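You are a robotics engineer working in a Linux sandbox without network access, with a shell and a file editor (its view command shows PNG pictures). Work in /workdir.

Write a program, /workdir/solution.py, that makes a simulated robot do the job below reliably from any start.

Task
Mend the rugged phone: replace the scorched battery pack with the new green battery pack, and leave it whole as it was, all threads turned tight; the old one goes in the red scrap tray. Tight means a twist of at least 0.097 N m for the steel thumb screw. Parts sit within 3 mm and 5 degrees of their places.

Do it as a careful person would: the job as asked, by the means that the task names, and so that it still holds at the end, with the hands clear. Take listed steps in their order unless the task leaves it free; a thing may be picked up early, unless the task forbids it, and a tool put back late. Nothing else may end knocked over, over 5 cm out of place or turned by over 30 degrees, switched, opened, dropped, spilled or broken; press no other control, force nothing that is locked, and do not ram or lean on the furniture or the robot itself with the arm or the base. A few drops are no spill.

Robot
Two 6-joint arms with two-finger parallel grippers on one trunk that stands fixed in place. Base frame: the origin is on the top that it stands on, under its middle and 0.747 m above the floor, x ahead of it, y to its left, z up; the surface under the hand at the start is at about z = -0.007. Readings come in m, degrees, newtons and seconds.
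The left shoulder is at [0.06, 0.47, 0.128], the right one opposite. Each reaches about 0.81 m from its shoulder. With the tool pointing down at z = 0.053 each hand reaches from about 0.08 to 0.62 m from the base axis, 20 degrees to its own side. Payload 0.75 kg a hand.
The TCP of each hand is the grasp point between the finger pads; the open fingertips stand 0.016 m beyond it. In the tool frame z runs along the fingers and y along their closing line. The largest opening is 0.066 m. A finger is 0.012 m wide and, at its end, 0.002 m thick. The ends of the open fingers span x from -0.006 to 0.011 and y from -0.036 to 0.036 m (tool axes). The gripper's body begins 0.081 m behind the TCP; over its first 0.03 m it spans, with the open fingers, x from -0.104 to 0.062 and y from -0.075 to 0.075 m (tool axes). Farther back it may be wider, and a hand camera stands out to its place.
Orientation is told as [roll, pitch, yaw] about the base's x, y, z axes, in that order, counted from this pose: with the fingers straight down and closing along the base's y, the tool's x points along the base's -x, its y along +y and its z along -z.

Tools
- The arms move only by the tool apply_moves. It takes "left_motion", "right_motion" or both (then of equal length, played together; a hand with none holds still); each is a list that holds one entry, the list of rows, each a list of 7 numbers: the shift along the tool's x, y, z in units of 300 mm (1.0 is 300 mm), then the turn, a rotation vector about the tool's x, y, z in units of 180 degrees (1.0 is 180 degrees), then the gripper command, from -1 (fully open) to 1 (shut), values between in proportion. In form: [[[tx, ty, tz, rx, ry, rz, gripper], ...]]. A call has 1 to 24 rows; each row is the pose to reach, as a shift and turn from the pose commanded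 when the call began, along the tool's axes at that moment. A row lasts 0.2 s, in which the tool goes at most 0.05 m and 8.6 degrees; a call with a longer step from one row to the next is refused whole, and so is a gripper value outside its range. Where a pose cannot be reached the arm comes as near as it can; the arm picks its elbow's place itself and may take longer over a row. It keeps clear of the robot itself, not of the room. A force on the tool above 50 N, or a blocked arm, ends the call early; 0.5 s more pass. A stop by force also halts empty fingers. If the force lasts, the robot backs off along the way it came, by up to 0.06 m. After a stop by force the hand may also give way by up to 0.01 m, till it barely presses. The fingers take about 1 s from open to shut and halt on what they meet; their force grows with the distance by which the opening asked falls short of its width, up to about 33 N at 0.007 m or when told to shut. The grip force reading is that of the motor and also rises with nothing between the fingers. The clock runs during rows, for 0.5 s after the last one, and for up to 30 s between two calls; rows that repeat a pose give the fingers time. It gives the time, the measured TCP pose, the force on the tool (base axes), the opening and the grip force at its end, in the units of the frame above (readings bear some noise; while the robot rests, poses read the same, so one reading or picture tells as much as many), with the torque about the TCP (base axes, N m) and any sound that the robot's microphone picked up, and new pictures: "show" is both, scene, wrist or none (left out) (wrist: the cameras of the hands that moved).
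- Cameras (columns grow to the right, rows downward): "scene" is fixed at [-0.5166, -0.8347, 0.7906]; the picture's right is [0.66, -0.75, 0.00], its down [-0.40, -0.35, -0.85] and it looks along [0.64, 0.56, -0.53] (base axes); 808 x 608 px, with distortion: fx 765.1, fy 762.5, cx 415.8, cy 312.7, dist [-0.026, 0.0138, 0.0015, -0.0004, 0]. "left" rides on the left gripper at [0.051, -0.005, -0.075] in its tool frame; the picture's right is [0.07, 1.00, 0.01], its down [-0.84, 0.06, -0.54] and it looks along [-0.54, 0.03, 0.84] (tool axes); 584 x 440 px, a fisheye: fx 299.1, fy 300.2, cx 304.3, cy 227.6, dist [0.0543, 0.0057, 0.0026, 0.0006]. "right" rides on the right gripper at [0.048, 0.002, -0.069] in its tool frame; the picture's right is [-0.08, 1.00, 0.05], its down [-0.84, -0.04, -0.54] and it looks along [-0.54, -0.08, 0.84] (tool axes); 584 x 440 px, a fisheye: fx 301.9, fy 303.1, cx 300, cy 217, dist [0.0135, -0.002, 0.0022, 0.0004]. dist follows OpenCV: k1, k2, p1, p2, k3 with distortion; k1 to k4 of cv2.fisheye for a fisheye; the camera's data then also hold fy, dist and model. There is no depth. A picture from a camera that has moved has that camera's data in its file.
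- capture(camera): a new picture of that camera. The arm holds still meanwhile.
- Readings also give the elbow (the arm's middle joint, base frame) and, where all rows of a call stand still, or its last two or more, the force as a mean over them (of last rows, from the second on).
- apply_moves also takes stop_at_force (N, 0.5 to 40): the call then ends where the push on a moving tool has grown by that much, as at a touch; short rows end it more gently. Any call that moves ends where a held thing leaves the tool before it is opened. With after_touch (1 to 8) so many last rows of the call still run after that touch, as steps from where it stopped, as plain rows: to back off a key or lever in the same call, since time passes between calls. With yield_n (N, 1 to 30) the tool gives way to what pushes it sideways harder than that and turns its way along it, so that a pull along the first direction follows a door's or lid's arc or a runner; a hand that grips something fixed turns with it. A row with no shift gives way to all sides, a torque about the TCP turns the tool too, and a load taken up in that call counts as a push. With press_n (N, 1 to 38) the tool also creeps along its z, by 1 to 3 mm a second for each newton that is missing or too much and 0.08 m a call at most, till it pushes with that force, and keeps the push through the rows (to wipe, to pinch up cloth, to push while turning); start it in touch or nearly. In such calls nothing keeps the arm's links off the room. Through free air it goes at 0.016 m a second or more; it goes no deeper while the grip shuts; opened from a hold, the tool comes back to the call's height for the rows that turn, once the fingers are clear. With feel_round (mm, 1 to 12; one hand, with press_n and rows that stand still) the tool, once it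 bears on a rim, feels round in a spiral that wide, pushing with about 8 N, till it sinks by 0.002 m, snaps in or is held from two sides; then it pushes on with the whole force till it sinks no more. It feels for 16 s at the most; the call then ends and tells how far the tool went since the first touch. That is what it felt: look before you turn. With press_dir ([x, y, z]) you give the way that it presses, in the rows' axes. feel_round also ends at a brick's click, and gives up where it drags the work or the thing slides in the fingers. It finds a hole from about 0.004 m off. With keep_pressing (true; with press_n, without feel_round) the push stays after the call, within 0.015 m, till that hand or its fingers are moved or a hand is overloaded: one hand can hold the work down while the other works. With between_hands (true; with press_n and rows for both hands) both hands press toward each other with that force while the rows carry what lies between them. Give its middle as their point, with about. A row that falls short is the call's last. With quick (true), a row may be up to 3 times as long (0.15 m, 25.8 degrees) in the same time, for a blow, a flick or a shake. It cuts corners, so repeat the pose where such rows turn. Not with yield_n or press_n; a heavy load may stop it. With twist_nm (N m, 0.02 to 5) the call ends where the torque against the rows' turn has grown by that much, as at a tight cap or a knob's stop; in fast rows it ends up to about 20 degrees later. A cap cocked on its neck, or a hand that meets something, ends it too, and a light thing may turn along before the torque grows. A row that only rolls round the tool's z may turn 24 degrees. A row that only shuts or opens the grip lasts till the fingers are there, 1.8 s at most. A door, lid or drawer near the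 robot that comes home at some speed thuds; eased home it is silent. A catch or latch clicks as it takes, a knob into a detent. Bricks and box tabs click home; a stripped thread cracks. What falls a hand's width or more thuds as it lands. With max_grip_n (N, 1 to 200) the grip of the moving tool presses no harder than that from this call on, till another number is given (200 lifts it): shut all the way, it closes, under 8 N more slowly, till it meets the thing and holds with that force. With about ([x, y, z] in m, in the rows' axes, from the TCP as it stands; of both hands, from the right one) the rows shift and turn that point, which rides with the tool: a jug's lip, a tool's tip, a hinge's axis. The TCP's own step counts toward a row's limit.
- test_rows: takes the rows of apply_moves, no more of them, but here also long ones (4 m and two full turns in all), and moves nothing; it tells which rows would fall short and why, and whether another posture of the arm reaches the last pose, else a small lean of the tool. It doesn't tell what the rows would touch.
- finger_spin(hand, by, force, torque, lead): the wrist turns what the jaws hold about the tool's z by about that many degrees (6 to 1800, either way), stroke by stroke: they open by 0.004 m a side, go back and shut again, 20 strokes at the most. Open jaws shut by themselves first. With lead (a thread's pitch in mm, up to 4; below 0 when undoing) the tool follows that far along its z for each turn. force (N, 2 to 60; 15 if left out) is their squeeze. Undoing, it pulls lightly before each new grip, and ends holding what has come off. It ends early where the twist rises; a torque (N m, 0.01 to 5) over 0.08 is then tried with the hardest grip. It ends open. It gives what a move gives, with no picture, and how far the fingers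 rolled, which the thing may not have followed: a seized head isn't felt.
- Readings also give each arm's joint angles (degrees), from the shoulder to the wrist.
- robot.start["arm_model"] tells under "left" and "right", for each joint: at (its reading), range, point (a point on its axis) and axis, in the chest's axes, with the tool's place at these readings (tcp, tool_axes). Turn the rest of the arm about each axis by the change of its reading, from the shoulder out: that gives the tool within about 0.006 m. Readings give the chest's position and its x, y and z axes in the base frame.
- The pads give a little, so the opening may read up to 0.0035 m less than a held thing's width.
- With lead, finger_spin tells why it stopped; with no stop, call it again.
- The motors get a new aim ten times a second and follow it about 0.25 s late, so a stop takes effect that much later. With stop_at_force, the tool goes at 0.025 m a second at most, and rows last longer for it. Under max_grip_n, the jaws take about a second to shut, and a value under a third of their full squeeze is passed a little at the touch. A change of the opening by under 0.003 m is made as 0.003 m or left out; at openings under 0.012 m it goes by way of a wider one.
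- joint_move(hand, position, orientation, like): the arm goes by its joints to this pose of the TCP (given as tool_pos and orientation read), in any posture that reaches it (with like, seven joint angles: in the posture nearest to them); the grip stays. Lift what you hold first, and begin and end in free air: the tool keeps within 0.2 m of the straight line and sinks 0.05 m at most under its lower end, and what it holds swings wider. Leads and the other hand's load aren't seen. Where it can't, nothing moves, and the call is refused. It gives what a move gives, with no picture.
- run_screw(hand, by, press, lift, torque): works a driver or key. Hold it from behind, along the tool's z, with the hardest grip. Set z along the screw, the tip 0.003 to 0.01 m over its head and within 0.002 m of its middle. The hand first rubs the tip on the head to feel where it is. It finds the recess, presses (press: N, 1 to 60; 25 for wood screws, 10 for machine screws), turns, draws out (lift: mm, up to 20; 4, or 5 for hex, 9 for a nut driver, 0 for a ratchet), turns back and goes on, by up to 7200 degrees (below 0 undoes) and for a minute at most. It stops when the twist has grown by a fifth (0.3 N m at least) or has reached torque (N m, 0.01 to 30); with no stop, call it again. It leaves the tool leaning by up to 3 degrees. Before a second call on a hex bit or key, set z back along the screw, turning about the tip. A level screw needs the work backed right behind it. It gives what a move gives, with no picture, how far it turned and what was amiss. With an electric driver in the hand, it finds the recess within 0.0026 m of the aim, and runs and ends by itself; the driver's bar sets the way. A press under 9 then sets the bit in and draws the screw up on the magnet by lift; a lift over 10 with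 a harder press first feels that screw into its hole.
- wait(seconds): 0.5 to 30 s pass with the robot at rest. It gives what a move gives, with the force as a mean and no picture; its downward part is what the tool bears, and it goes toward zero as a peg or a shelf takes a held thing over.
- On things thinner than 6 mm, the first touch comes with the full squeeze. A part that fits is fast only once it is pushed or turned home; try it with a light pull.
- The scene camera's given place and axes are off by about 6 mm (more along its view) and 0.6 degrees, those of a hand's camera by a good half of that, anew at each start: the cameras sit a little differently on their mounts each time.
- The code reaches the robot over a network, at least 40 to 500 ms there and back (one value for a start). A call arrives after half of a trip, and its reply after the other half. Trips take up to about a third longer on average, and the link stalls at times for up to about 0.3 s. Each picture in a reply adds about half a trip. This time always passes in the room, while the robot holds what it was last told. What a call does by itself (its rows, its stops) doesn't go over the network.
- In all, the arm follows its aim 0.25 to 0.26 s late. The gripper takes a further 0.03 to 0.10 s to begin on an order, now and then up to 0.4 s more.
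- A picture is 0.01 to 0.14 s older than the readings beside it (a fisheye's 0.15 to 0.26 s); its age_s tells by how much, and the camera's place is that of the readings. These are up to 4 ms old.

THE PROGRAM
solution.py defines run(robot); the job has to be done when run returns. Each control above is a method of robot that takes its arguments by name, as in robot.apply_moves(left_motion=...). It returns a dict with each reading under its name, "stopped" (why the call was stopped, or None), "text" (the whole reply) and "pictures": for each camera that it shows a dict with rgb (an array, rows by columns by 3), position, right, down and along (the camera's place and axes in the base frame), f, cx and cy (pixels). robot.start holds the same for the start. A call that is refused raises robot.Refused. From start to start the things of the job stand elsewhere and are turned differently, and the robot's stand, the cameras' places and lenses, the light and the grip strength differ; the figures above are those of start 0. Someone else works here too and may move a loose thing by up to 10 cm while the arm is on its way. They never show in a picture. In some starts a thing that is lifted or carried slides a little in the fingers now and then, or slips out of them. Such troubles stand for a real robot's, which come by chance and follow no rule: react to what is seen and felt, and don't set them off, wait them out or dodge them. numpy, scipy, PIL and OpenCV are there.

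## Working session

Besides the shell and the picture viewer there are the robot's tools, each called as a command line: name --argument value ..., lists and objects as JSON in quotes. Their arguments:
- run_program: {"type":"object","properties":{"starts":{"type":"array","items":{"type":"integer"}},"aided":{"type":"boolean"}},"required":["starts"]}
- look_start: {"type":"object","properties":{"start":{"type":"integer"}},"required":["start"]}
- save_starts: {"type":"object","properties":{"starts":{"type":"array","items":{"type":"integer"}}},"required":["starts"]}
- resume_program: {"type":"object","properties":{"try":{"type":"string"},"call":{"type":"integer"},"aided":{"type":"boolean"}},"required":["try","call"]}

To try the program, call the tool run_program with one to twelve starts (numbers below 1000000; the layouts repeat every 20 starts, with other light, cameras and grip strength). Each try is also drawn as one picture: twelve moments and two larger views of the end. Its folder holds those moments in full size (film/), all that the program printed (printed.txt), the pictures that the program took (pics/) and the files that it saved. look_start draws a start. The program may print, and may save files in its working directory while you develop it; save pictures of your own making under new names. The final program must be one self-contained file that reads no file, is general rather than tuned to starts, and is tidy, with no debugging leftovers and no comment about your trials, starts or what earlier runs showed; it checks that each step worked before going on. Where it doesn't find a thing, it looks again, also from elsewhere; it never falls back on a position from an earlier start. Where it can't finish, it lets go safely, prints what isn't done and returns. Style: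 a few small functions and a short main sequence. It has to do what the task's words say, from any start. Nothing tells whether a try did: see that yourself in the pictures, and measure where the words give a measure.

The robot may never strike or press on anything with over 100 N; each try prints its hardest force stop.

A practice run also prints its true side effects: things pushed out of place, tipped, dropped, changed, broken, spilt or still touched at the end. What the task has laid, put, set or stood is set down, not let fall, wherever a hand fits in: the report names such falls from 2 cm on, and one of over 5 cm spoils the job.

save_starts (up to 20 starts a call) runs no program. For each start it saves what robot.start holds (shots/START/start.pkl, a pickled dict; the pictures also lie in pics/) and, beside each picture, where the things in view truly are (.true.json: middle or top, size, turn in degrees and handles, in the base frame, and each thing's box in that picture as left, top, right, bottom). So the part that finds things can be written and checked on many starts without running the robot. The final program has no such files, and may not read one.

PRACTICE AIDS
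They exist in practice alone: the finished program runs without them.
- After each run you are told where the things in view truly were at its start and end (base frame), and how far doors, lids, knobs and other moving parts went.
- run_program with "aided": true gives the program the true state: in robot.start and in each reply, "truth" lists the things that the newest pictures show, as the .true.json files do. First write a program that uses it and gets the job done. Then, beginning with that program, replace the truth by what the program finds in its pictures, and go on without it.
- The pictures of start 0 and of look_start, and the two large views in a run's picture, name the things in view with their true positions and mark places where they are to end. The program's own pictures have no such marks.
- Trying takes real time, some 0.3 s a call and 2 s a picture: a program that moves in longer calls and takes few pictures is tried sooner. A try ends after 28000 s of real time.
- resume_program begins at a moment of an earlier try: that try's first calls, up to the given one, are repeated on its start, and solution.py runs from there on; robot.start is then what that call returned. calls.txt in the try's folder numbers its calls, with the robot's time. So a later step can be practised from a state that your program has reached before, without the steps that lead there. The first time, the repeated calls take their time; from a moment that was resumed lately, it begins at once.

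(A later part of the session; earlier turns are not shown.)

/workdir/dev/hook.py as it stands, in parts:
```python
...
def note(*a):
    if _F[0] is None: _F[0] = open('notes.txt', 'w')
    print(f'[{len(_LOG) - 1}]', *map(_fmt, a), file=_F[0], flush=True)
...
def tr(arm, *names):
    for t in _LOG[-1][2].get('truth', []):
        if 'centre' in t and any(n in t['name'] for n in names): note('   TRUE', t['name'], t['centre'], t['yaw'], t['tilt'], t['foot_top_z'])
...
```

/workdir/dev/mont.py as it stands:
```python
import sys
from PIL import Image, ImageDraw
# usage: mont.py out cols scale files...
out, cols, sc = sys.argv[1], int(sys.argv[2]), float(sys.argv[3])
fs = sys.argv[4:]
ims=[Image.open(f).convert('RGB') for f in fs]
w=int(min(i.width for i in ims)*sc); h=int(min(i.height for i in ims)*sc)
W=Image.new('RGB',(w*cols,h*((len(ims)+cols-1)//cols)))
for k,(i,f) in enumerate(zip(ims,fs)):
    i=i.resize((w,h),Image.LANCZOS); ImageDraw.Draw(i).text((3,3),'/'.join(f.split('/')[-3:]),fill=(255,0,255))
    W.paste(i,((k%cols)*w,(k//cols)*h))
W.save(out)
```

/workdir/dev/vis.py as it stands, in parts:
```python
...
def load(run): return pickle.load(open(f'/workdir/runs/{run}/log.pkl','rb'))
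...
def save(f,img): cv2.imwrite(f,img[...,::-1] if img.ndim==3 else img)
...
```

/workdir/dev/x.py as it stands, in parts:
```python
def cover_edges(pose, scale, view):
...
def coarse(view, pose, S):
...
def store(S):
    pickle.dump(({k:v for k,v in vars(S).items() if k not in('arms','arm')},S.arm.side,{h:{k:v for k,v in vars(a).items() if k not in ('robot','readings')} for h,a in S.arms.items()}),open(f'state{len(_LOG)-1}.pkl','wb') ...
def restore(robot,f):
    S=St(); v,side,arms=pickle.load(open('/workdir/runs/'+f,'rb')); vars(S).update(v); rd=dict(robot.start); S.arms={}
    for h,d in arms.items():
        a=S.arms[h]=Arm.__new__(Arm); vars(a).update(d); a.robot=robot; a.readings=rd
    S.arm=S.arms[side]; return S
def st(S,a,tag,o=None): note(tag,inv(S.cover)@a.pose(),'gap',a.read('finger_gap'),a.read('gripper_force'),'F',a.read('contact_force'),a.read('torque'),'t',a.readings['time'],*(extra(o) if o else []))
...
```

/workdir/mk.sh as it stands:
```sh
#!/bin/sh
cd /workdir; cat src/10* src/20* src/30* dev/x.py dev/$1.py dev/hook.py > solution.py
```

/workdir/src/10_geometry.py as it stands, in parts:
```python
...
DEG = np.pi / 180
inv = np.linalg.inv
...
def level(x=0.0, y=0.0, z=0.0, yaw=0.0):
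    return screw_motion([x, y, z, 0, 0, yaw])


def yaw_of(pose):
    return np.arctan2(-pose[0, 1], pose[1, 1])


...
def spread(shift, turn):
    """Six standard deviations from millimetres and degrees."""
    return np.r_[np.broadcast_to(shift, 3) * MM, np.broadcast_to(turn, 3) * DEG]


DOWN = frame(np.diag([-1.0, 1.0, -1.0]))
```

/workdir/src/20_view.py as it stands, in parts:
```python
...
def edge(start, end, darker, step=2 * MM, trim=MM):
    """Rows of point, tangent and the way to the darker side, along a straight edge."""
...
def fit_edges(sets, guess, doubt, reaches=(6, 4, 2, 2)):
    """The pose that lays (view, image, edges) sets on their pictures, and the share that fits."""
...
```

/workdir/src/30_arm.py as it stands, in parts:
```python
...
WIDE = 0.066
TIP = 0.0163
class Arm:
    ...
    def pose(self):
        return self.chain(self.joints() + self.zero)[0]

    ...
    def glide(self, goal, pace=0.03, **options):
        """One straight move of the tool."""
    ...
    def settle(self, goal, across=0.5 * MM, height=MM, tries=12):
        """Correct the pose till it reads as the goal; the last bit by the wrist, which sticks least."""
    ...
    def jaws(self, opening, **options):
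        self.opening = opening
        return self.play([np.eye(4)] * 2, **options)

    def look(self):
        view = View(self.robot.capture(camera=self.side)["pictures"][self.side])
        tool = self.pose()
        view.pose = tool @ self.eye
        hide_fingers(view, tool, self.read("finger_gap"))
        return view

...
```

```bash
cd /workdir && tail -22 runs/009_start0/notes.txt | cut -c1-900; ls runs/009_start0 runs/009_start0/pics | tail -20; tail -3 runs/009_start0/calls.txt | cut -c1-200; cat shots/0/pics/*scene.true.json | head -120
```

```text
[52] stored
[52] at <3.6 1.9 8.3|0.2 0.1 0.3> gap 0.0658 0.1 F [2.5, 2.0, -0.4] [-0.01, -0.04, 0.01] t 404.1
[53] shut <3.8 2.4 8.3|0.3 -0.0 0.7> gap 0.0554 32.4 F [2.3, 3.6, 0.1] [0.11, 0.01, -0.11] t 405.4
[54] cover <331.3 -181.9 25.8|0.0 -0.1 83.2> 0.9865
[55] up <3.2 1.3 35.1|0.0 0.1 0.5> gap 0.0554 32.3 F [0.7, 0.9, -3.6] [0.07, -0.04, 0.07] t 407.8
[56]    TRUE new green battery pack [0.296, 0.003, -0.001] -43 0 [-0.007, 0.005]
[56]    TRUE yellow battery cover [0.326, -0.176, 0.047] -95 0 [0.041, 0.052]
[56]    TRUE steel thumb screw [0.329, -0.125, 0.049] 16 0 [0.037, 0.062]
[56]    TRUE steel thumb screw [0.322, -0.226, 0.049] 121 0 [0.037, 0.062]
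[56]    TRUE rugged phone [0.327, -0.163, 0.008] -95 0 [0.001, 0.014]
[63] down <-11.9 126.8 -12.3|0.1 -0.2 0.2> gap 0.0554 32.2 F [-0.4, 0.6, 5.0] [-0.09, 0.11, 0.03] t 417
[64]    TRUE yellow battery cover [0.2, -0.177, -0.002] -95 0 [-0.007, 0.004]
[64]    TRUE steel thumb screw [0.204, -0.127, 0.005] 16 0 [-0.007, 0.018]
[64]    TRUE steel thumb screw [0.196, -0.229, 0.005] 121 0 [-0.007, 0.018]
[67]    TRUE new green battery pack [0.296, 0.003, -0.001] -43 0 [-0.007, 0.005]
[67]    TRUE yellow battery cover [0.2, -0.177, -0.002] -95 0 [-0.007, 0.004]
[67]    TRUE steel thumb screw [0.204, -0.127, 0.005] 16 0 [-0.007, 0.018]
[67]    TRUE steel thumb screw [0.196, -0.229, 0.005] 121 0 [-0.007, 0.018]
[67]    TRUE scorched battery pack [0.326, -0.175, 0.016] -95 0 [0.01, 0.022]
[67]    TRUE rugged phone [0.327, -0.163, 0.008] -95 0 [0.001, 0.014]
[71] [{'name': 'scorched battery pack', 'centre': [0.326, -0.175, 0.016], 'size': [0.074, 0.047, 0.012], 'yaw': -95.0, 'tilt': 0, 'foot_top_z': [0.01, 0.022]}]
[71] stored
383_right.json
383_right.png
385_right.json
385_right.png
387_right.json
387_right.png
389_right.json
389_right.png
391_right.json
391_right.png
392_scene.json
392_scene.png
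395_right.json
395_right.png
398_right.json
398_right.png
400_right.json
400_right.png
402_right.json
402_right.png
353 423.1 s capture
354 424.5 s apply_moves
355 424.6 s capture
{"time_s": 0.0, "things": [{"name": "new green battery pack", "centre": [0.296, 0.003, -0.001], "size": [0.074, 0.047, 0.012], "yaw": -43.0, "tilt": 0, "foot_top_z": [-0.007, 0.005], "box": [342, 334, 384, 355]}, {"name": "yellow battery cover", "centre": [0.327, -0.174, 0.02], "size": [0.124, 0.056, 0.011], "yaw": -95.0, "tilt": 0, "foot_top_z": [0.014, 0.025], "box": [412, 341, 473, 389]}, {"name": "steel thumb screw", "centre": [0.331, -0.122, 0.023], "size": [0.017, 0.017, 0.025], "yaw": 157.0, "tilt": 0, "foot_top_z": [0.01, 0.035], "box": [422, 343, 433, 352]}, {"name": "steel thumb screw", "centre": [0.322, -0.225, 0.024], "size": [0.017, 0.017, 0.025], "yaw": -164.0, "tilt": 0, "foot_top_z": [0.011, 0.036], "box": [466, 367, 472, 377]}, {"name": "red scrap tray", "top": [0.287, -0.411, -0.003], "size": [0.124, 0.082], "yaw": -88.0}, {"name": "red scrap tray", "centre": [0.287, -0.411, 0.007], "size": [0.136, 0.093, 0.028], "yaw": -88.0, "tilt": 0, "foot_top_z": [-0.007, 0.021], "box": [518, 403, 608, 483]}, {"name": "rugged phone", "centre": [0.328, -0.162, 0.008], "size": [0.163, 0.078, 0.014], "yaw": -95.0, "tilt": 0, "foot_top_z": [0.001, 0.014], "box": [396, 337, 473, 396]}, {"name": "leaflet", "centre": [0.485, -0.27, 0.123], "size": [0.411, 0.188, 0.26], "yaw": -98.0, "tilt": 0, "foot_top_z": [-0.007, 0.253], "box": [430, 181, 690, 437]}]}
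```

View /workdir/start0/pics/000_scene.png

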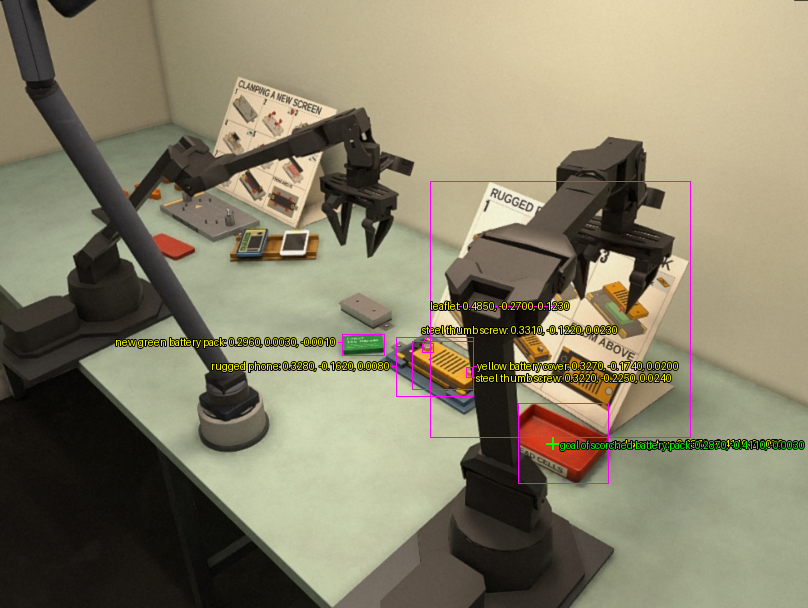

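```bash
cd /workdir && python3 dev/mont.py pics/m.png 2 1.3 runs/009_start0/pics/400_right.png runs/009_start0/pics/402_right.png runs/009_start0/pics/398_right.png runs/009_start0/pics/387_right.png
python3 - <<'E'
import json,glob
from PIL import Image
ims=[]
for s in range(20):
    t=json.load(open(glob.glob(f'/workdir/shots/{s}/pics/*scene.true.json')[0]))
    b=[x for x in t['things'] if x['name']=='leaflet']
    if b:
        im=Image.open(glob.glob(f'/workdir/shots/{s}/pics/*scene.png')[0]).crop(b[0]['box']); ims.append((im.width*im.height,s,im))
ims.sort(key=lambda x:-x[0])
W=Image.new('RGB',(1500,1000))
for k,(_,s,im) in enumerate(ims[:6]): W.paste(im.resize((500,500),Image.LANCZOS),(k%3*500,k//3*500))
W.save('/workdir/pics/leaf.png')
E
```

```text
Traceback (most recent call last):
  File "<stdin>", line 8, in <module>
KeyError: 'box'
```

View /workdir/pics/m.png

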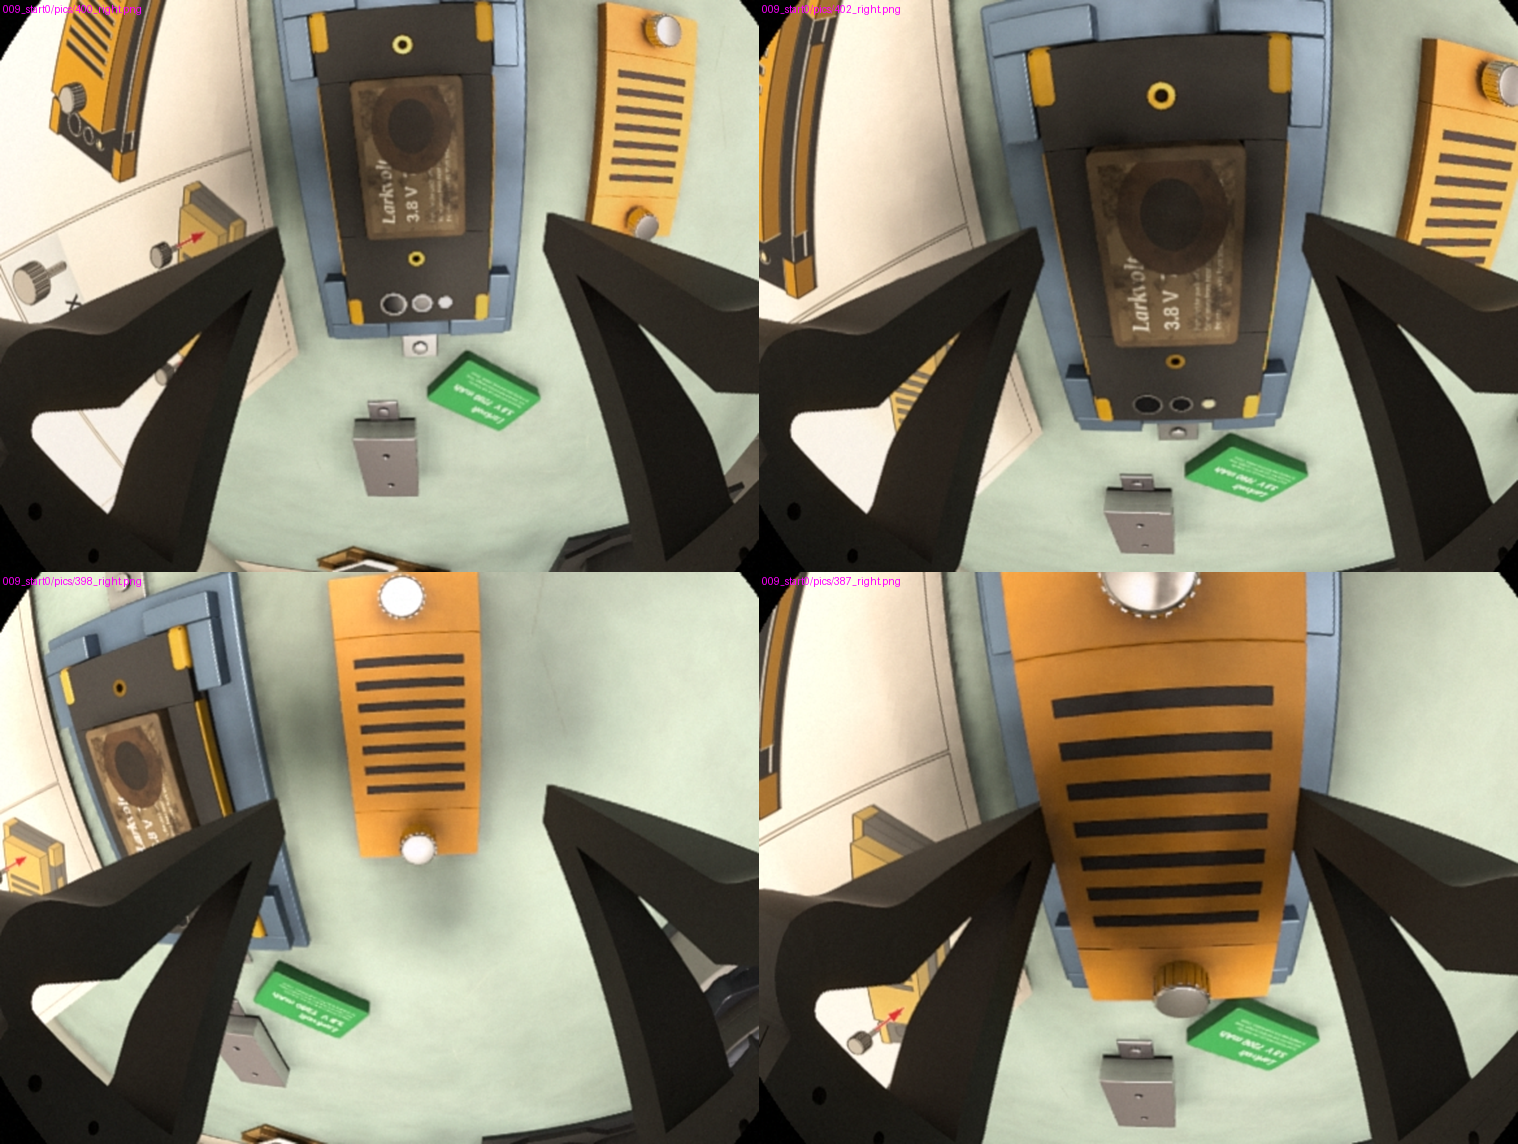

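View /workdir/pics/leaf.png

```text
The path /workdir/pics/leaf.png does not exist. Please provide a valid path.
```

```bash
cd /workdir && python3 - <<'E'
import json,glob
from PIL import Image
ims=[]
for s in range(20):
  for cam in ('scene',):
    t=json.load(open(glob.glob(f'/workdir/shots/{s}/pics/*{cam}.true.json')[0]))
    b=[x for x in t['things'] if x['name']=='leaflet' and 'box' in x]
    if b:
        im=Image.open(glob.glob(f'/workdir/shots/{s}/pics/*{cam}.png')[0]).crop(b[0]['box']); ims.append((im.width*im.height,s,im))
ims.sort(key=lambda x:-x[0])
W=Image.new('RGB',(1500,800))
for k,(_,s,im) in enumerate(ims[:6]): W.paste(im.resize((500,400),Image.LANCZOS),(k%3*500,k//3*400))
W.save('/workdir/pics/leaf.png')
E
```

```text
(no output)
```

View /workdir/pics/leaf.png

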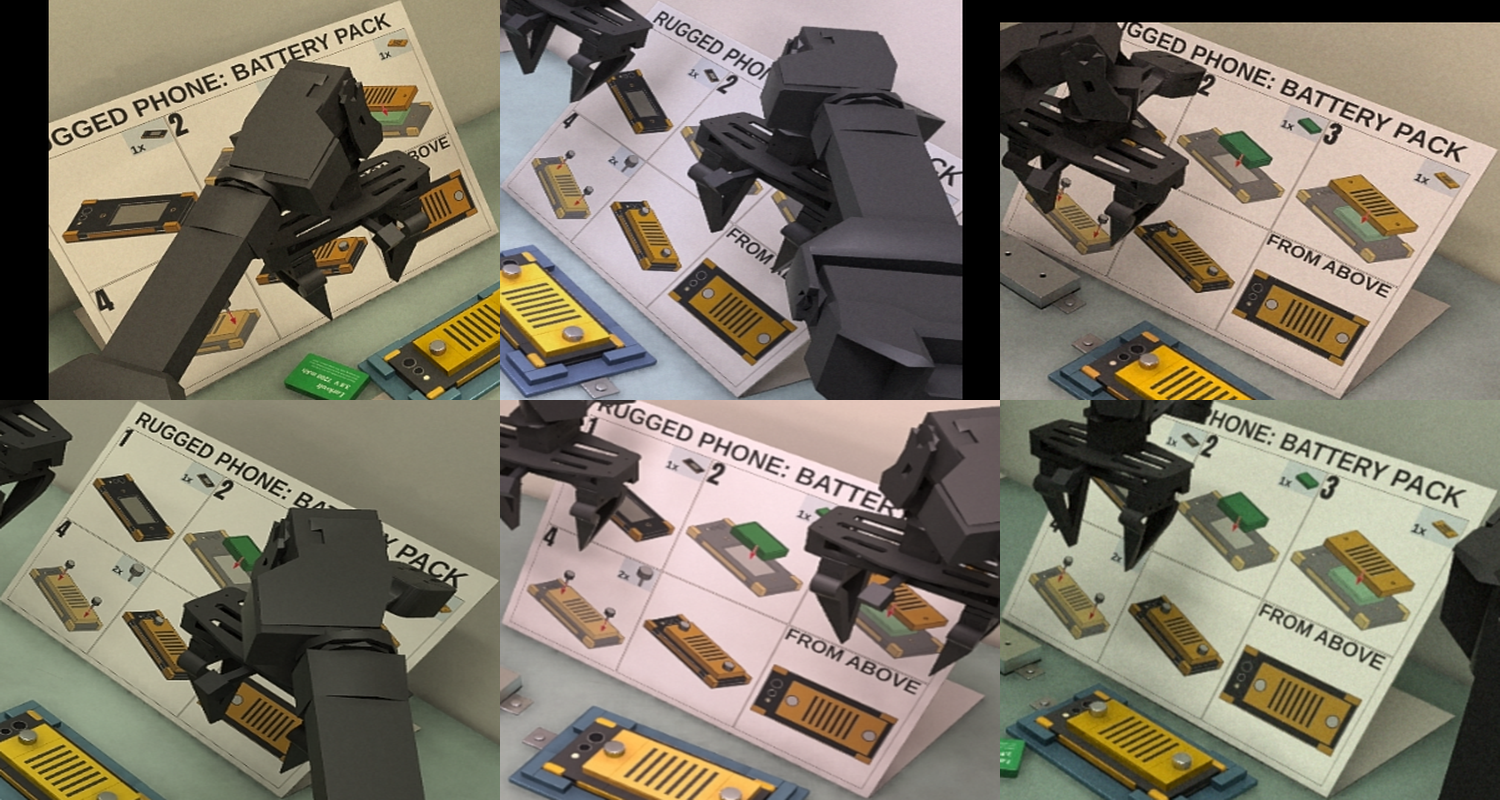

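```bash
cd /workdir && cat > dev/e8.py <<'E'
def run(robot):
    S=restore(robot,'009_start0/state71.pkl'); a=S.arm; s=S.scale
    W=S.cover@inv(level(0.3265,-0.1735,0.025,85*DEG))
    def L(tag): a.look(); note(tag); tr(a,'pack','rugged','cover','screw') 
    g=S.cover@level(0.004,0,TIP-0.009)@DOWN
    a.jaws(.06); a.settle(level(z=.014)@g); L('over old'); a.glide(g,pace=.004); a.settle(g); st(S,a,'shut',a.jaws(0)); L('held old')
    st(S,a,'up',a.glide(level(z=.006)@g,pace=.002,touching=True)); L('up 6')
    st(S,a,'up',a.glide(level(z=.05)@g,pace=.006)); L('up 50')
    t=W@level(.287,-.411,-.003,92*DEG)@level(0.004,0,TIP+0.006)@DOWN
    a.glide(level(z=.07)@t); L('over tray'); a.glide(level(z=.008)@t,pace=.01); a.settle(level(z=.008)@t,across=.002)
    st(S,a,'down',a.glide(level(z=-.002)@t,pace=.002,touching=True)); L('in tray'); a.jaws(.058); a.glide(level(z=.1)@t,pace=.015); L('left in tray')
    a.glide(S.cover@level(0,0,.1)@DOWN); L('bay')
    a.glide(S.cover@level(0,0,.04)@DOWN); L('bay')
    a.glide(S.cover@level(0,0,.1)@DOWN)
    p=W@level(.296,.003,.005,(180-43)*DEG); a.jaws(WIDE)
    a.glide(p@level(0,0,.12)@DOWN); L('green'); a.glide(p@level(0,0,.045)@DOWN); L('green')
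    p=p@level(.004,0,TIP-.006)@DOWN
    a.settle(level(z=.012)@p); a.glide(p,pace=.004); a.settle(p); st(S,a,'shut',a.jaws(0)); L('held new')
    a.glide(level(z=.07)@p,pace=.01); L('lifted new'); a.glide(level(z=.05)@g); L('over bay')
    a.settle(level(z=.01)@g); L('over bay 10'); store(S)
    st(S,a,'down',a.glide(level(z=-.002)@g,pace=.002,touching=True)); L('in bay')
    a.jaws(.06); a.glide(level(z=.04)@g,pace=.01); L('left in bay'); store(S)
E
./mk.sh e8
```

```text
(no output)
```

resume_program --try "009_start0" --call 355 --aided true

```text
start 0: the program ran to its end; ended at 515 s after 81 calls; force stops 0; side effects: mend phone was pushed out of place; mend phone is still touched; picture: runs/010_start0/film.png
truly, at the start (base frame, m): new green battery pack middle [0.296, 0.003, -0.001], turned -43.0 degrees; yellow battery cover middle [0.327, -0.174, 0.02], turned -95.0 degrees; steel thumb screw middle [0.331, -0.122, 0.023], turned 157.0 degrees; steel thumb screw middle [0.322, -0.225, 0.024], turned -164.0 degrees; red scrap tray top [0.287, -0.411, -0.003], turned -88.0 degrees; red scrap tray middle [0.287, -0.411, 0.007], turned -88.0 degrees; rugged phone middle [0.328, -0.162, 0.008], turned -95.0 degrees; leaflet middle [0.485, -0.27, 0.123], turned -98.0 degrees
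truly, at the end (base frame, m): new green battery pack middle [0.253, 0.082, -0.001], turned -59.0 degrees; yellow battery cover middle [0.2, -0.177, -0.002], turned -95.0 degrees; steel thumb screw middle [0.204, -0.127, 0.005], turned 16.0 degrees; steel thumb screw middle [0.196, -0.229, 0.005], turned 121.0 degrees; scorched battery pack middle [0.279, -0.412, 0.003], turned -88.0 degrees; red scrap tray top [0.285, -0.411, -0.003], turned -89.0 degrees; rugged phone middle [0.328, -0.163, 0.049], turned -95.0 degrees; leaflet middle [0.485, -0.27, 0.123], turned -98.0 degrees; red scrap tray middle [0.285, -0.411, 0.007], turned -89.0 degrees; screenless blue phone middle [0.412, 0.459, 0.014], turned -137.0 degrees; ribbed parts rest middle [0.446, 0.423, 0.001], turned -137.0 degrees; new white screen middle [0.476, 0.39, 0.011], turned -137.0 degrees; red press pad middle [0.292, 0.616, -0.002], turned -87.0 degrees
```

```bash
cd /workdir && grep -v "screw\|cover" runs/010_start0/notes.txt | cut -c1-200; python3 dev/mont.py pics/m.png 4 0.7 $(ls runs/010_start0/pics/*right.png | tail -17); ls runs/010_start0/pics/*right.png | tail -17
```

```text
[5] over old
[5]    TRUE new green battery pack [0.296, 0.003, -0.001] -43 0 [-0.007, 0.005]
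[5]    TRUE scorched battery pack [0.326, -0.175, 0.016] -95 0 [0.01, 0.022]
[5]    TRUE rugged phone [0.327, -0.163, 0.008] -95 0 [0.001, 0.014]
[8] shut <3.9 0.1 7.6|-0.1 -0.2 -0.3> gap 0.0458 32.7 F [-1.4, -0.9, 0.3] [0.1, -0.01, -0.03] t 433.2
[9] held old
[9]    TRUE new green battery pack [0.296, 0.003, -0.001] -43 0 [-0.007, 0.005]
[9]    TRUE scorched battery pack [0.328, -0.175, 0.016] -95 0 [0.01, 0.022]
[9]    TRUE rugged phone [0.328, -0.163, 0.008] -95 0 [0.001, 0.014]
[10] up <4.0 0.0 11.7|0.1 0.1 0.2> gap 0.0458 32.7 F [0.9, 0.8, -6.1] [0.1, -0.01, -0.08] t 434.7
[11] up 6
[11]    TRUE new green battery pack [0.296, 0.003, -0.001] -43 0 [-0.007, 0.005]
[11]    TRUE scorched battery pack [0.328, -0.175, 0.021] -94 0 [0.014, 0.027]
[11]    TRUE rugged phone [0.328, -0.163, 0.008] -95 0 [0.001, 0.014]
[12] up <2.9 0.1 56.4|0.1 0.2 0.1> gap 0.0458 32.7 F [1.1, 0.5, -5.4] [0.05, -0.05, 0.02] t 437.3
[13] up 50
[13]    TRUE new green battery pack [0.296, 0.003, -0.001] -43 0 [-0.007, 0.005]
[13]    TRUE scorched battery pack [0.327, -0.175, 0.065] -94 1 [0.059, 0.071]
[13]    TRUE rugged phone [0.328, -0.163, 0.008] -95 0 [0.001, 0.014]
[15] over tray
[15]    TRUE new green battery pack [0.296, 0.003, -0.001] -43 0 [-0.007, 0.005]
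[15]    TRUE scorched battery pack [0.28, -0.408, 0.075] -88 1 [0.068, 0.081]
[15]    TRUE rugged phone [0.328, -0.163, 0.008] -95 0 [0.001, 0.014]
[29] down <-236.3 20.0 -7.6|0.1 0.1 7.0> gap 0.0458 33 F [0.3, 0.0, 1.9] [0.02, 0.11, 0.02] t 456
[30] in tray
[30]    TRUE new green battery pack [0.296, 0.003, -0.001] -43 0 [-0.007, 0.005]
[30]    TRUE scorched battery pack [0.281, -0.411, 0.003] -88 0 [-0.003, 0.009]
[30]    TRUE rugged phone [0.328, -0.163, 0.008] -95 0 [0.001, 0.014]
[33] left in tray
[33]    TRUE new green battery pack [0.296, 0.003, -0.001] -43 0 [-0.007, 0.005]
[33]    TRUE scorched battery pack [0.279, -0.412, 0.003] -88 0 [-0.003, 0.008]
[33]    TRUE rugged phone [0.328, -0.163, 0.008] -95 0 [0.001, 0.014]
[35] bay
[35]    TRUE new green battery pack [0.296, 0.003, -0.001] -43 0 [-0.007, 0.005]
[35]    TRUE rugged phone [0.328, -0.163, 0.008] -95 0 [0.001, 0.014]
[37] bay
[37]    TRUE new green battery pack [0.296, 0.003, -0.001] -43 0 [-0.007, 0.005]
[37]    TRUE rugged phone [0.328, -0.163, 0.008] -95 0 [0.001, 0.014]
[41] green
[41]    TRUE new green battery pack [0.296, 0.003, -0.001] -43 0 [-0.007, 0.005]
[41]    TRUE rugged phone [0.328, -0.163, 0.008] -95 0 [0.001, 0.014]
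[43] green
[43]    TRUE new green battery pack [0.253, 0.082, -0.001] -59 0 [-0.007, 0.005]
[43]    TRUE rugged phone [0.328, -0.163, 0.008] -95 0 [0.001, 0.014]
[62] shut <174.8 48.9 -8.8|0.4 0.0 51.9> gap 0 23.8 F [-4.3, -5.8, -0.4] [0.12, 0.06, -0.01] t 491
[63] held new
[63]    TRUE new green battery pack [0.253, 0.082, -0.001] -59 0 [-0.007, 0.005]
[63]    TRUE rugged phone [0.328, -0.163, 0.008] -95 0 [0.001, 0.014]
[65] lifted new
[65]    TRUE new green battery pack [0.253, 0.082, -0.001] -59 0 [-0.007, 0.005]
[65]    TRUE rugged phone [0.328, -0.163, 0.008] -95 0 [0.001, 0.014]
[67] over bay
[67]    TRUE new green battery pack [0.253, 0.082, -0.001] -59 0 [-0.007, 0.005]
[67]    TRUE rugged phone [0.328, -0.163, 0.008] -95 0 [0.001, 0.014]
[76] over bay 10
[76]    TRUE new green battery pack [0.253, 0.082, -0.001] -59 0 [-0.007, 0.005]
[76]    TRUE rugged phone [0.328, -0.163, 0.008] -95 0 [0.001, 0.014]
[76] stored
[77] down <3.6 0.6 4.4|0.1 -0.0 -0.0> gap 0 23.9 F [0.0, 0.6, 2.6] [-0.03, 0.06, -0.06] t 506.8
[78] in bay
[78]    TRUE new green battery pack [0.253, 0.082, -0.001] -59 0 [-0.007, 0.005]
[78]    TRUE rugged phone [0.328, -0.163, 0.008] -95 0 [0.001, 0.014]
[81] left in bay
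[81]    TRUE new green battery pack [0.253, 0.082, -0.001] -59 0 [-0.007, 0.005]
[81]    TRUE rugged phone [0.328, -0.163, 0.049] -95 0 [0.042, 0.057]
[81] stored
runs/010_start0/pics/409_right.png
runs/010_start0/pics/414_right.png
runs/010_start0/pics/416_right.png
runs/010_start0/pics/418_right.png
runs/010_start0/pics/420_right.png
runs/010_start0/pics/436_right.png
runs/010_start0/pics/439_right.png
runs/010_start0/pics/441_right.png
runs/010_start0/pics/443_right.png
runs/010_start0/pics/447_right.png
runs/010_start0/pics/449_right.png
runs/010_start0/pics/470_right.png
runs/010_start0/pics/472_right.png
runs/010_start0/pics/474_right.png
runs/010_start0/pics/483_right.png
runs/010_start0/pics/486_right.png
runs/010_start0/pics/489_right.png
```

View /workdir/pics/m.png

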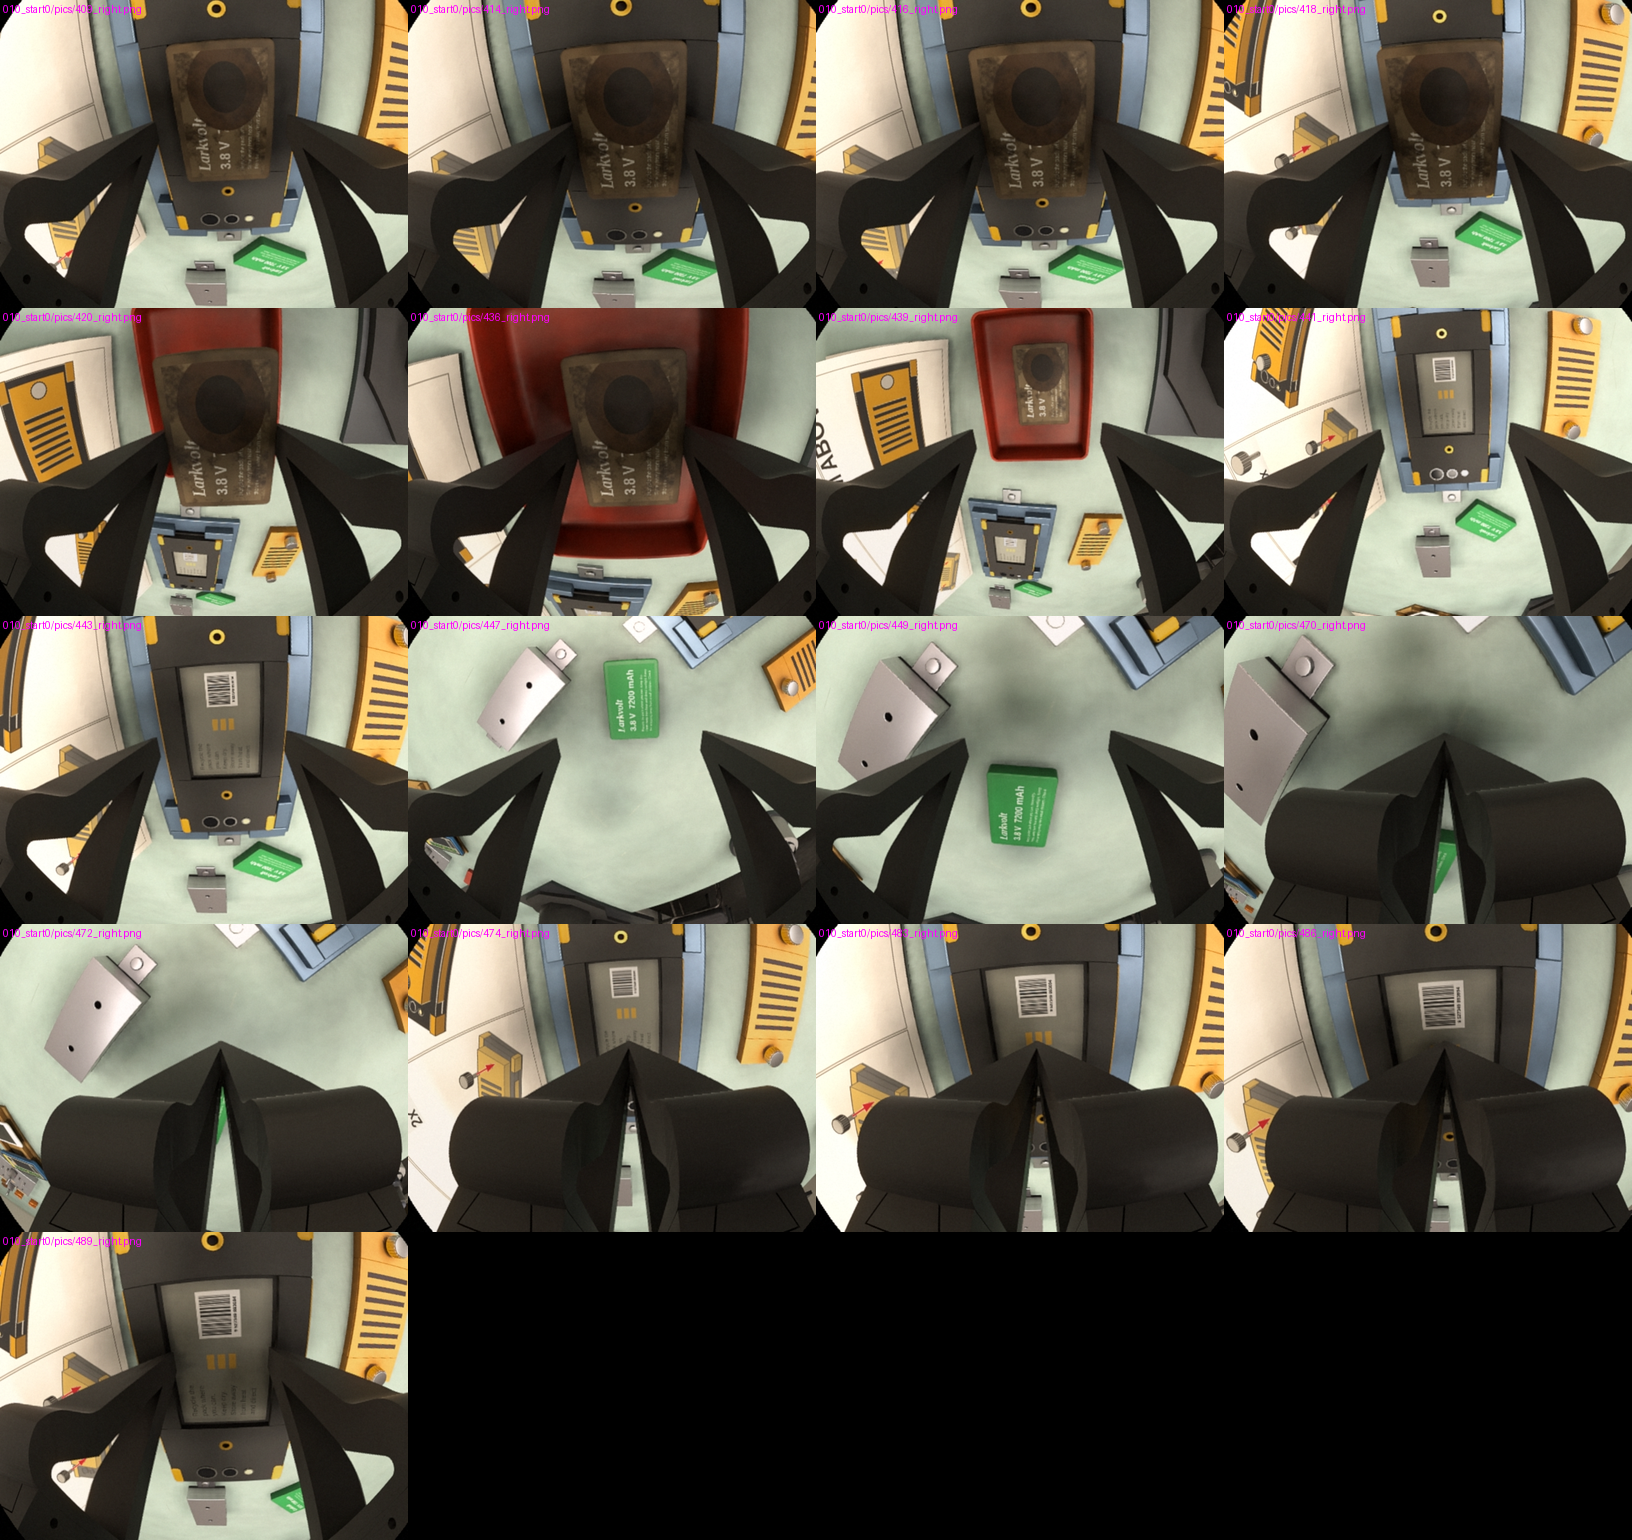

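```bash
cd /workdir && python3 - <<'E'
from PIL import Image
fs=[('443',(170,0,460,340)),('447',(230,30,410,200)),('449',(200,180,400,360)),('439',(170,0,460,300))]
W=Image.new('RGB',(1600,1000))
x=0
im=Image.open('runs/010_start0/pics/443_right.png').crop((170,0,460,340)).resize((853,1000),Image.LANCZOS); W.paste(im,(0,0))
im=Image.open('runs/010_start0/pics/447_right.png').crop((230,50,410,190)).resize((720,560),Image.LANCZOS); W.paste(im,(860,0))
im=Image.open('runs/010_start0/pics/449_right.png').crop((190,200,410,340)).resize((691,440),Image.LANCZOS); W.paste(im,(860,560))
W.save('pics/m.png')
E
grep -n "" runs/010_start0/calls.txt | sed -n 392,402p
```

```text
392:392 463.5 s capture
393:393 465.0 s apply_moves
394:394 466.2 s apply_moves
395:395 468.6 s apply_moves
396:396 468.7 s capture
397:397 470.2 s apply_moves
398:398 470.3 s capture
399:399 471.3 s apply_moves
400:400 472.3 s apply_moves
401:401 473.3 s apply_moves
402:402 474.3 s apply_moves
```

View /workdir/pics/m.png

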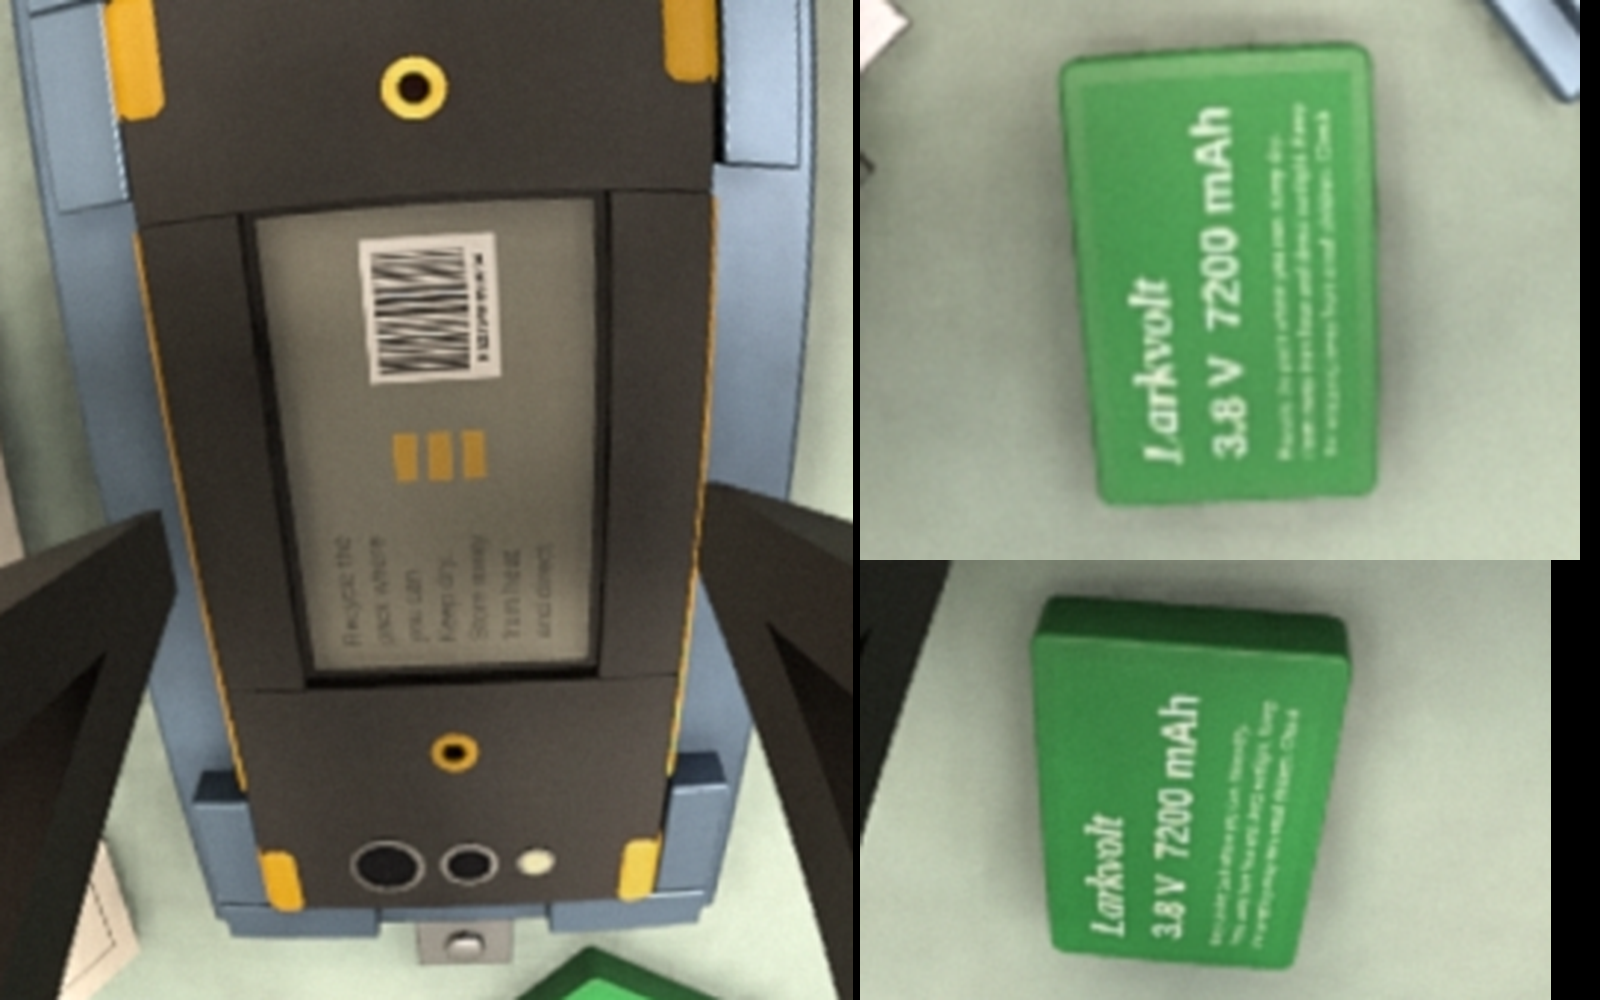

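```bash
cd /workdir && cat > dev/e9.py <<'E'
def run(robot):
    S=restore(robot,'009_start0/state71.pkl'); a=S.arm; s=S.scale
    W=S.cover@inv(level(0.3265,-0.1735,0.025,85*DEG))
    def L(tag): a.look(); note(tag); tr(a,'new green','rugged','cover','screw') 
    g=S.cover@level(0.004,0,TIP-0.009)@DOWN
    p=W@level(.253,.082,.005,(180-59)*DEG); a.jaws(WIDE)
    a.glide(p@level(0,0,.05)@DOWN); v=a.look()
    def E(s): return np.vstack([np.vstack([edge((q*.038*s,-.021*s,0),(q*.038*s,.021*s,0),(q,0,0)),edge((-.035*s,q*.024*s,0),(.035*s,q*.024*s,0),(0,q,0))]) for q in (1,-1)])
    def see_pack(v,p,d,r): 
        p,sh=fit_edges([(v,v.rgb[...,1]-v.rgb[...,0],E(s))],p,d,r); note('pack',p,sh); return p
    p=see_pack(v,p,spread([10,10,2],[.2,.2,5]),(25,15,8,4,2))
    P=p; p=level(*p[:3,3],yaw_of(p))@level(.004,0,TIP-.006)@DOWN
    a.settle(level(z=.012)@p,across=.001); a.glide(p,pace=.004); a.settle(p,across=.001); st(S,a,'shut',a.jaws(0)); L('held new'); H=inv(a.pose())@P
    a.glide(level(z=.05)@p,pace=.01); L('lifted new'); a.glide(level(z=.05)@g); L('over bay')
    H=inv(a.pose())@see_pack(a.look(),a.pose()@H,spread(3,2),(10,6,4,2)); note('in hand',DOWN@H)
    g=S.cover@level(-.001,-.0005,-.003)@inv(H)
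    a.settle(level(z=.01)@g); L('over bay 10'); store(S)
    st(S,a,'down',a.glide(level(z=-.002)@g,pace=.002,touching=True)); L('in bay')
    a.jaws(.06); a.glide(level(z=.04)@g,pace=.01); L('left in bay'); store(S)
    c=level(x=-.125,z=-0.021*S.scale)@S.cover; a.jaws(WIDE)
    a.glide(c@level(0,0,.07)@DOWN)
    def see_cover(c,d):
        v=a.look(); c,sh=fit_edges([(v,v.rgb[...,0]-v.rgb[...,2],cover_edges(c,s,v))],c,d,(8,6,4,2,2)); note('cover',c,sh); return c
    c=see_cover(coarse(a.look(),c,s),spread(4,1)); p=level(*c[:3,3],yaw_of(c))@level(0.004,0,TIP-0.008)@DOWN
    a.settle(level(z=.014)@p); c=see_cover(c,spread(3,1)); p=level(*c[:3,3],yaw_of(c))@level(0.004,0,TIP-0.008)@DOWN
    a.glide(p,pace=.004); a.settle(p); st(S,a,'shut',a.jaws(0)); H=inv(a.pose())@c
    a.glide(level(z=.06)@p,pace=.01); L('cover up'); g=S.cover@inv(H); a.glide(level(z=.035)@g,pace=.015); L('cover over')
    H=inv(a.pose())@see_cover(a.pose()@H,spread(3,2)); note('in hand',DOWN@H); g=S.cover@level(-.001,-.0005)@inv(H)
    a.settle(level(z=.015)@g); L('cover over 15'); store(S)
    st(S,a,'down',a.glide(level(z=-.002)@g,pace=.002,touching=True)); L('cover on')
    a.jaws(WIDE); a.glide(level(z=.04)@g,pace=.01); L('left cover'); store(S)
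E
./mk.sh e9
```

```text
(no output)
```

resume_program --try "010_start0" --call 398 --aided true

```text
start 0: the program ran to its end; ended at 520 s after 49 calls; force stops 0; side effects: none; picture: runs/011_start0/film.png
truly, at the start (base frame, m): new green battery pack middle [0.296, 0.003, -0.001], turned -43.0 degrees; yellow battery cover middle [0.327, -0.174, 0.02], turned -95.0 degrees; steel thumb screw middle [0.331, -0.122, 0.023], turned 157.0 degrees; steel thumb screw middle [0.322, -0.225, 0.024], turned -164.0 degrees; red scrap tray top [0.287, -0.411, -0.003], turned -88.0 degrees; red scrap tray middle [0.287, -0.411, 0.007], turned -88.0 degrees; rugged phone middle [0.328, -0.162, 0.008], turned -95.0 degrees; leaflet middle [0.485, -0.27, 0.123], turned -98.0 degrees
truly, at the end (base frame, m): new green battery pack middle [0.327, -0.175, 0.016], turned -95.0 degrees; yellow battery cover middle [0.331, -0.175, 0.024], turned -95.0 degrees; steel thumb screw middle [0.337, -0.123, 0.027], turned 17.0 degrees; steel thumb screw middle [0.327, -0.226, 0.027], turned 119.0 degrees; scorched battery pack middle [0.283, -0.411, 0.003], turned -88.0 degrees; red scrap tray top [0.285, -0.411, -0.003], turned -88.0 degrees; rugged phone middle [0.327, -0.163, 0.008], turned -95.0 degrees; leaflet middle [0.485, -0.27, 0.123], turned -98.0 degrees; red scrap tray middle [0.285, -0.411, 0.007], turned -88.0 degrees; screenless blue phone middle [0.412, 0.459, 0.014], turned -137.0 degrees; ribbed parts rest middle [0.446, 0.423, 0.001], turned -137.0 degrees; new white screen middle [0.476, 0.39, 0.011], turned -137.0 degrees; red press pad middle [0.292, 0.616, -0.002], turned -87.0 degrees
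```

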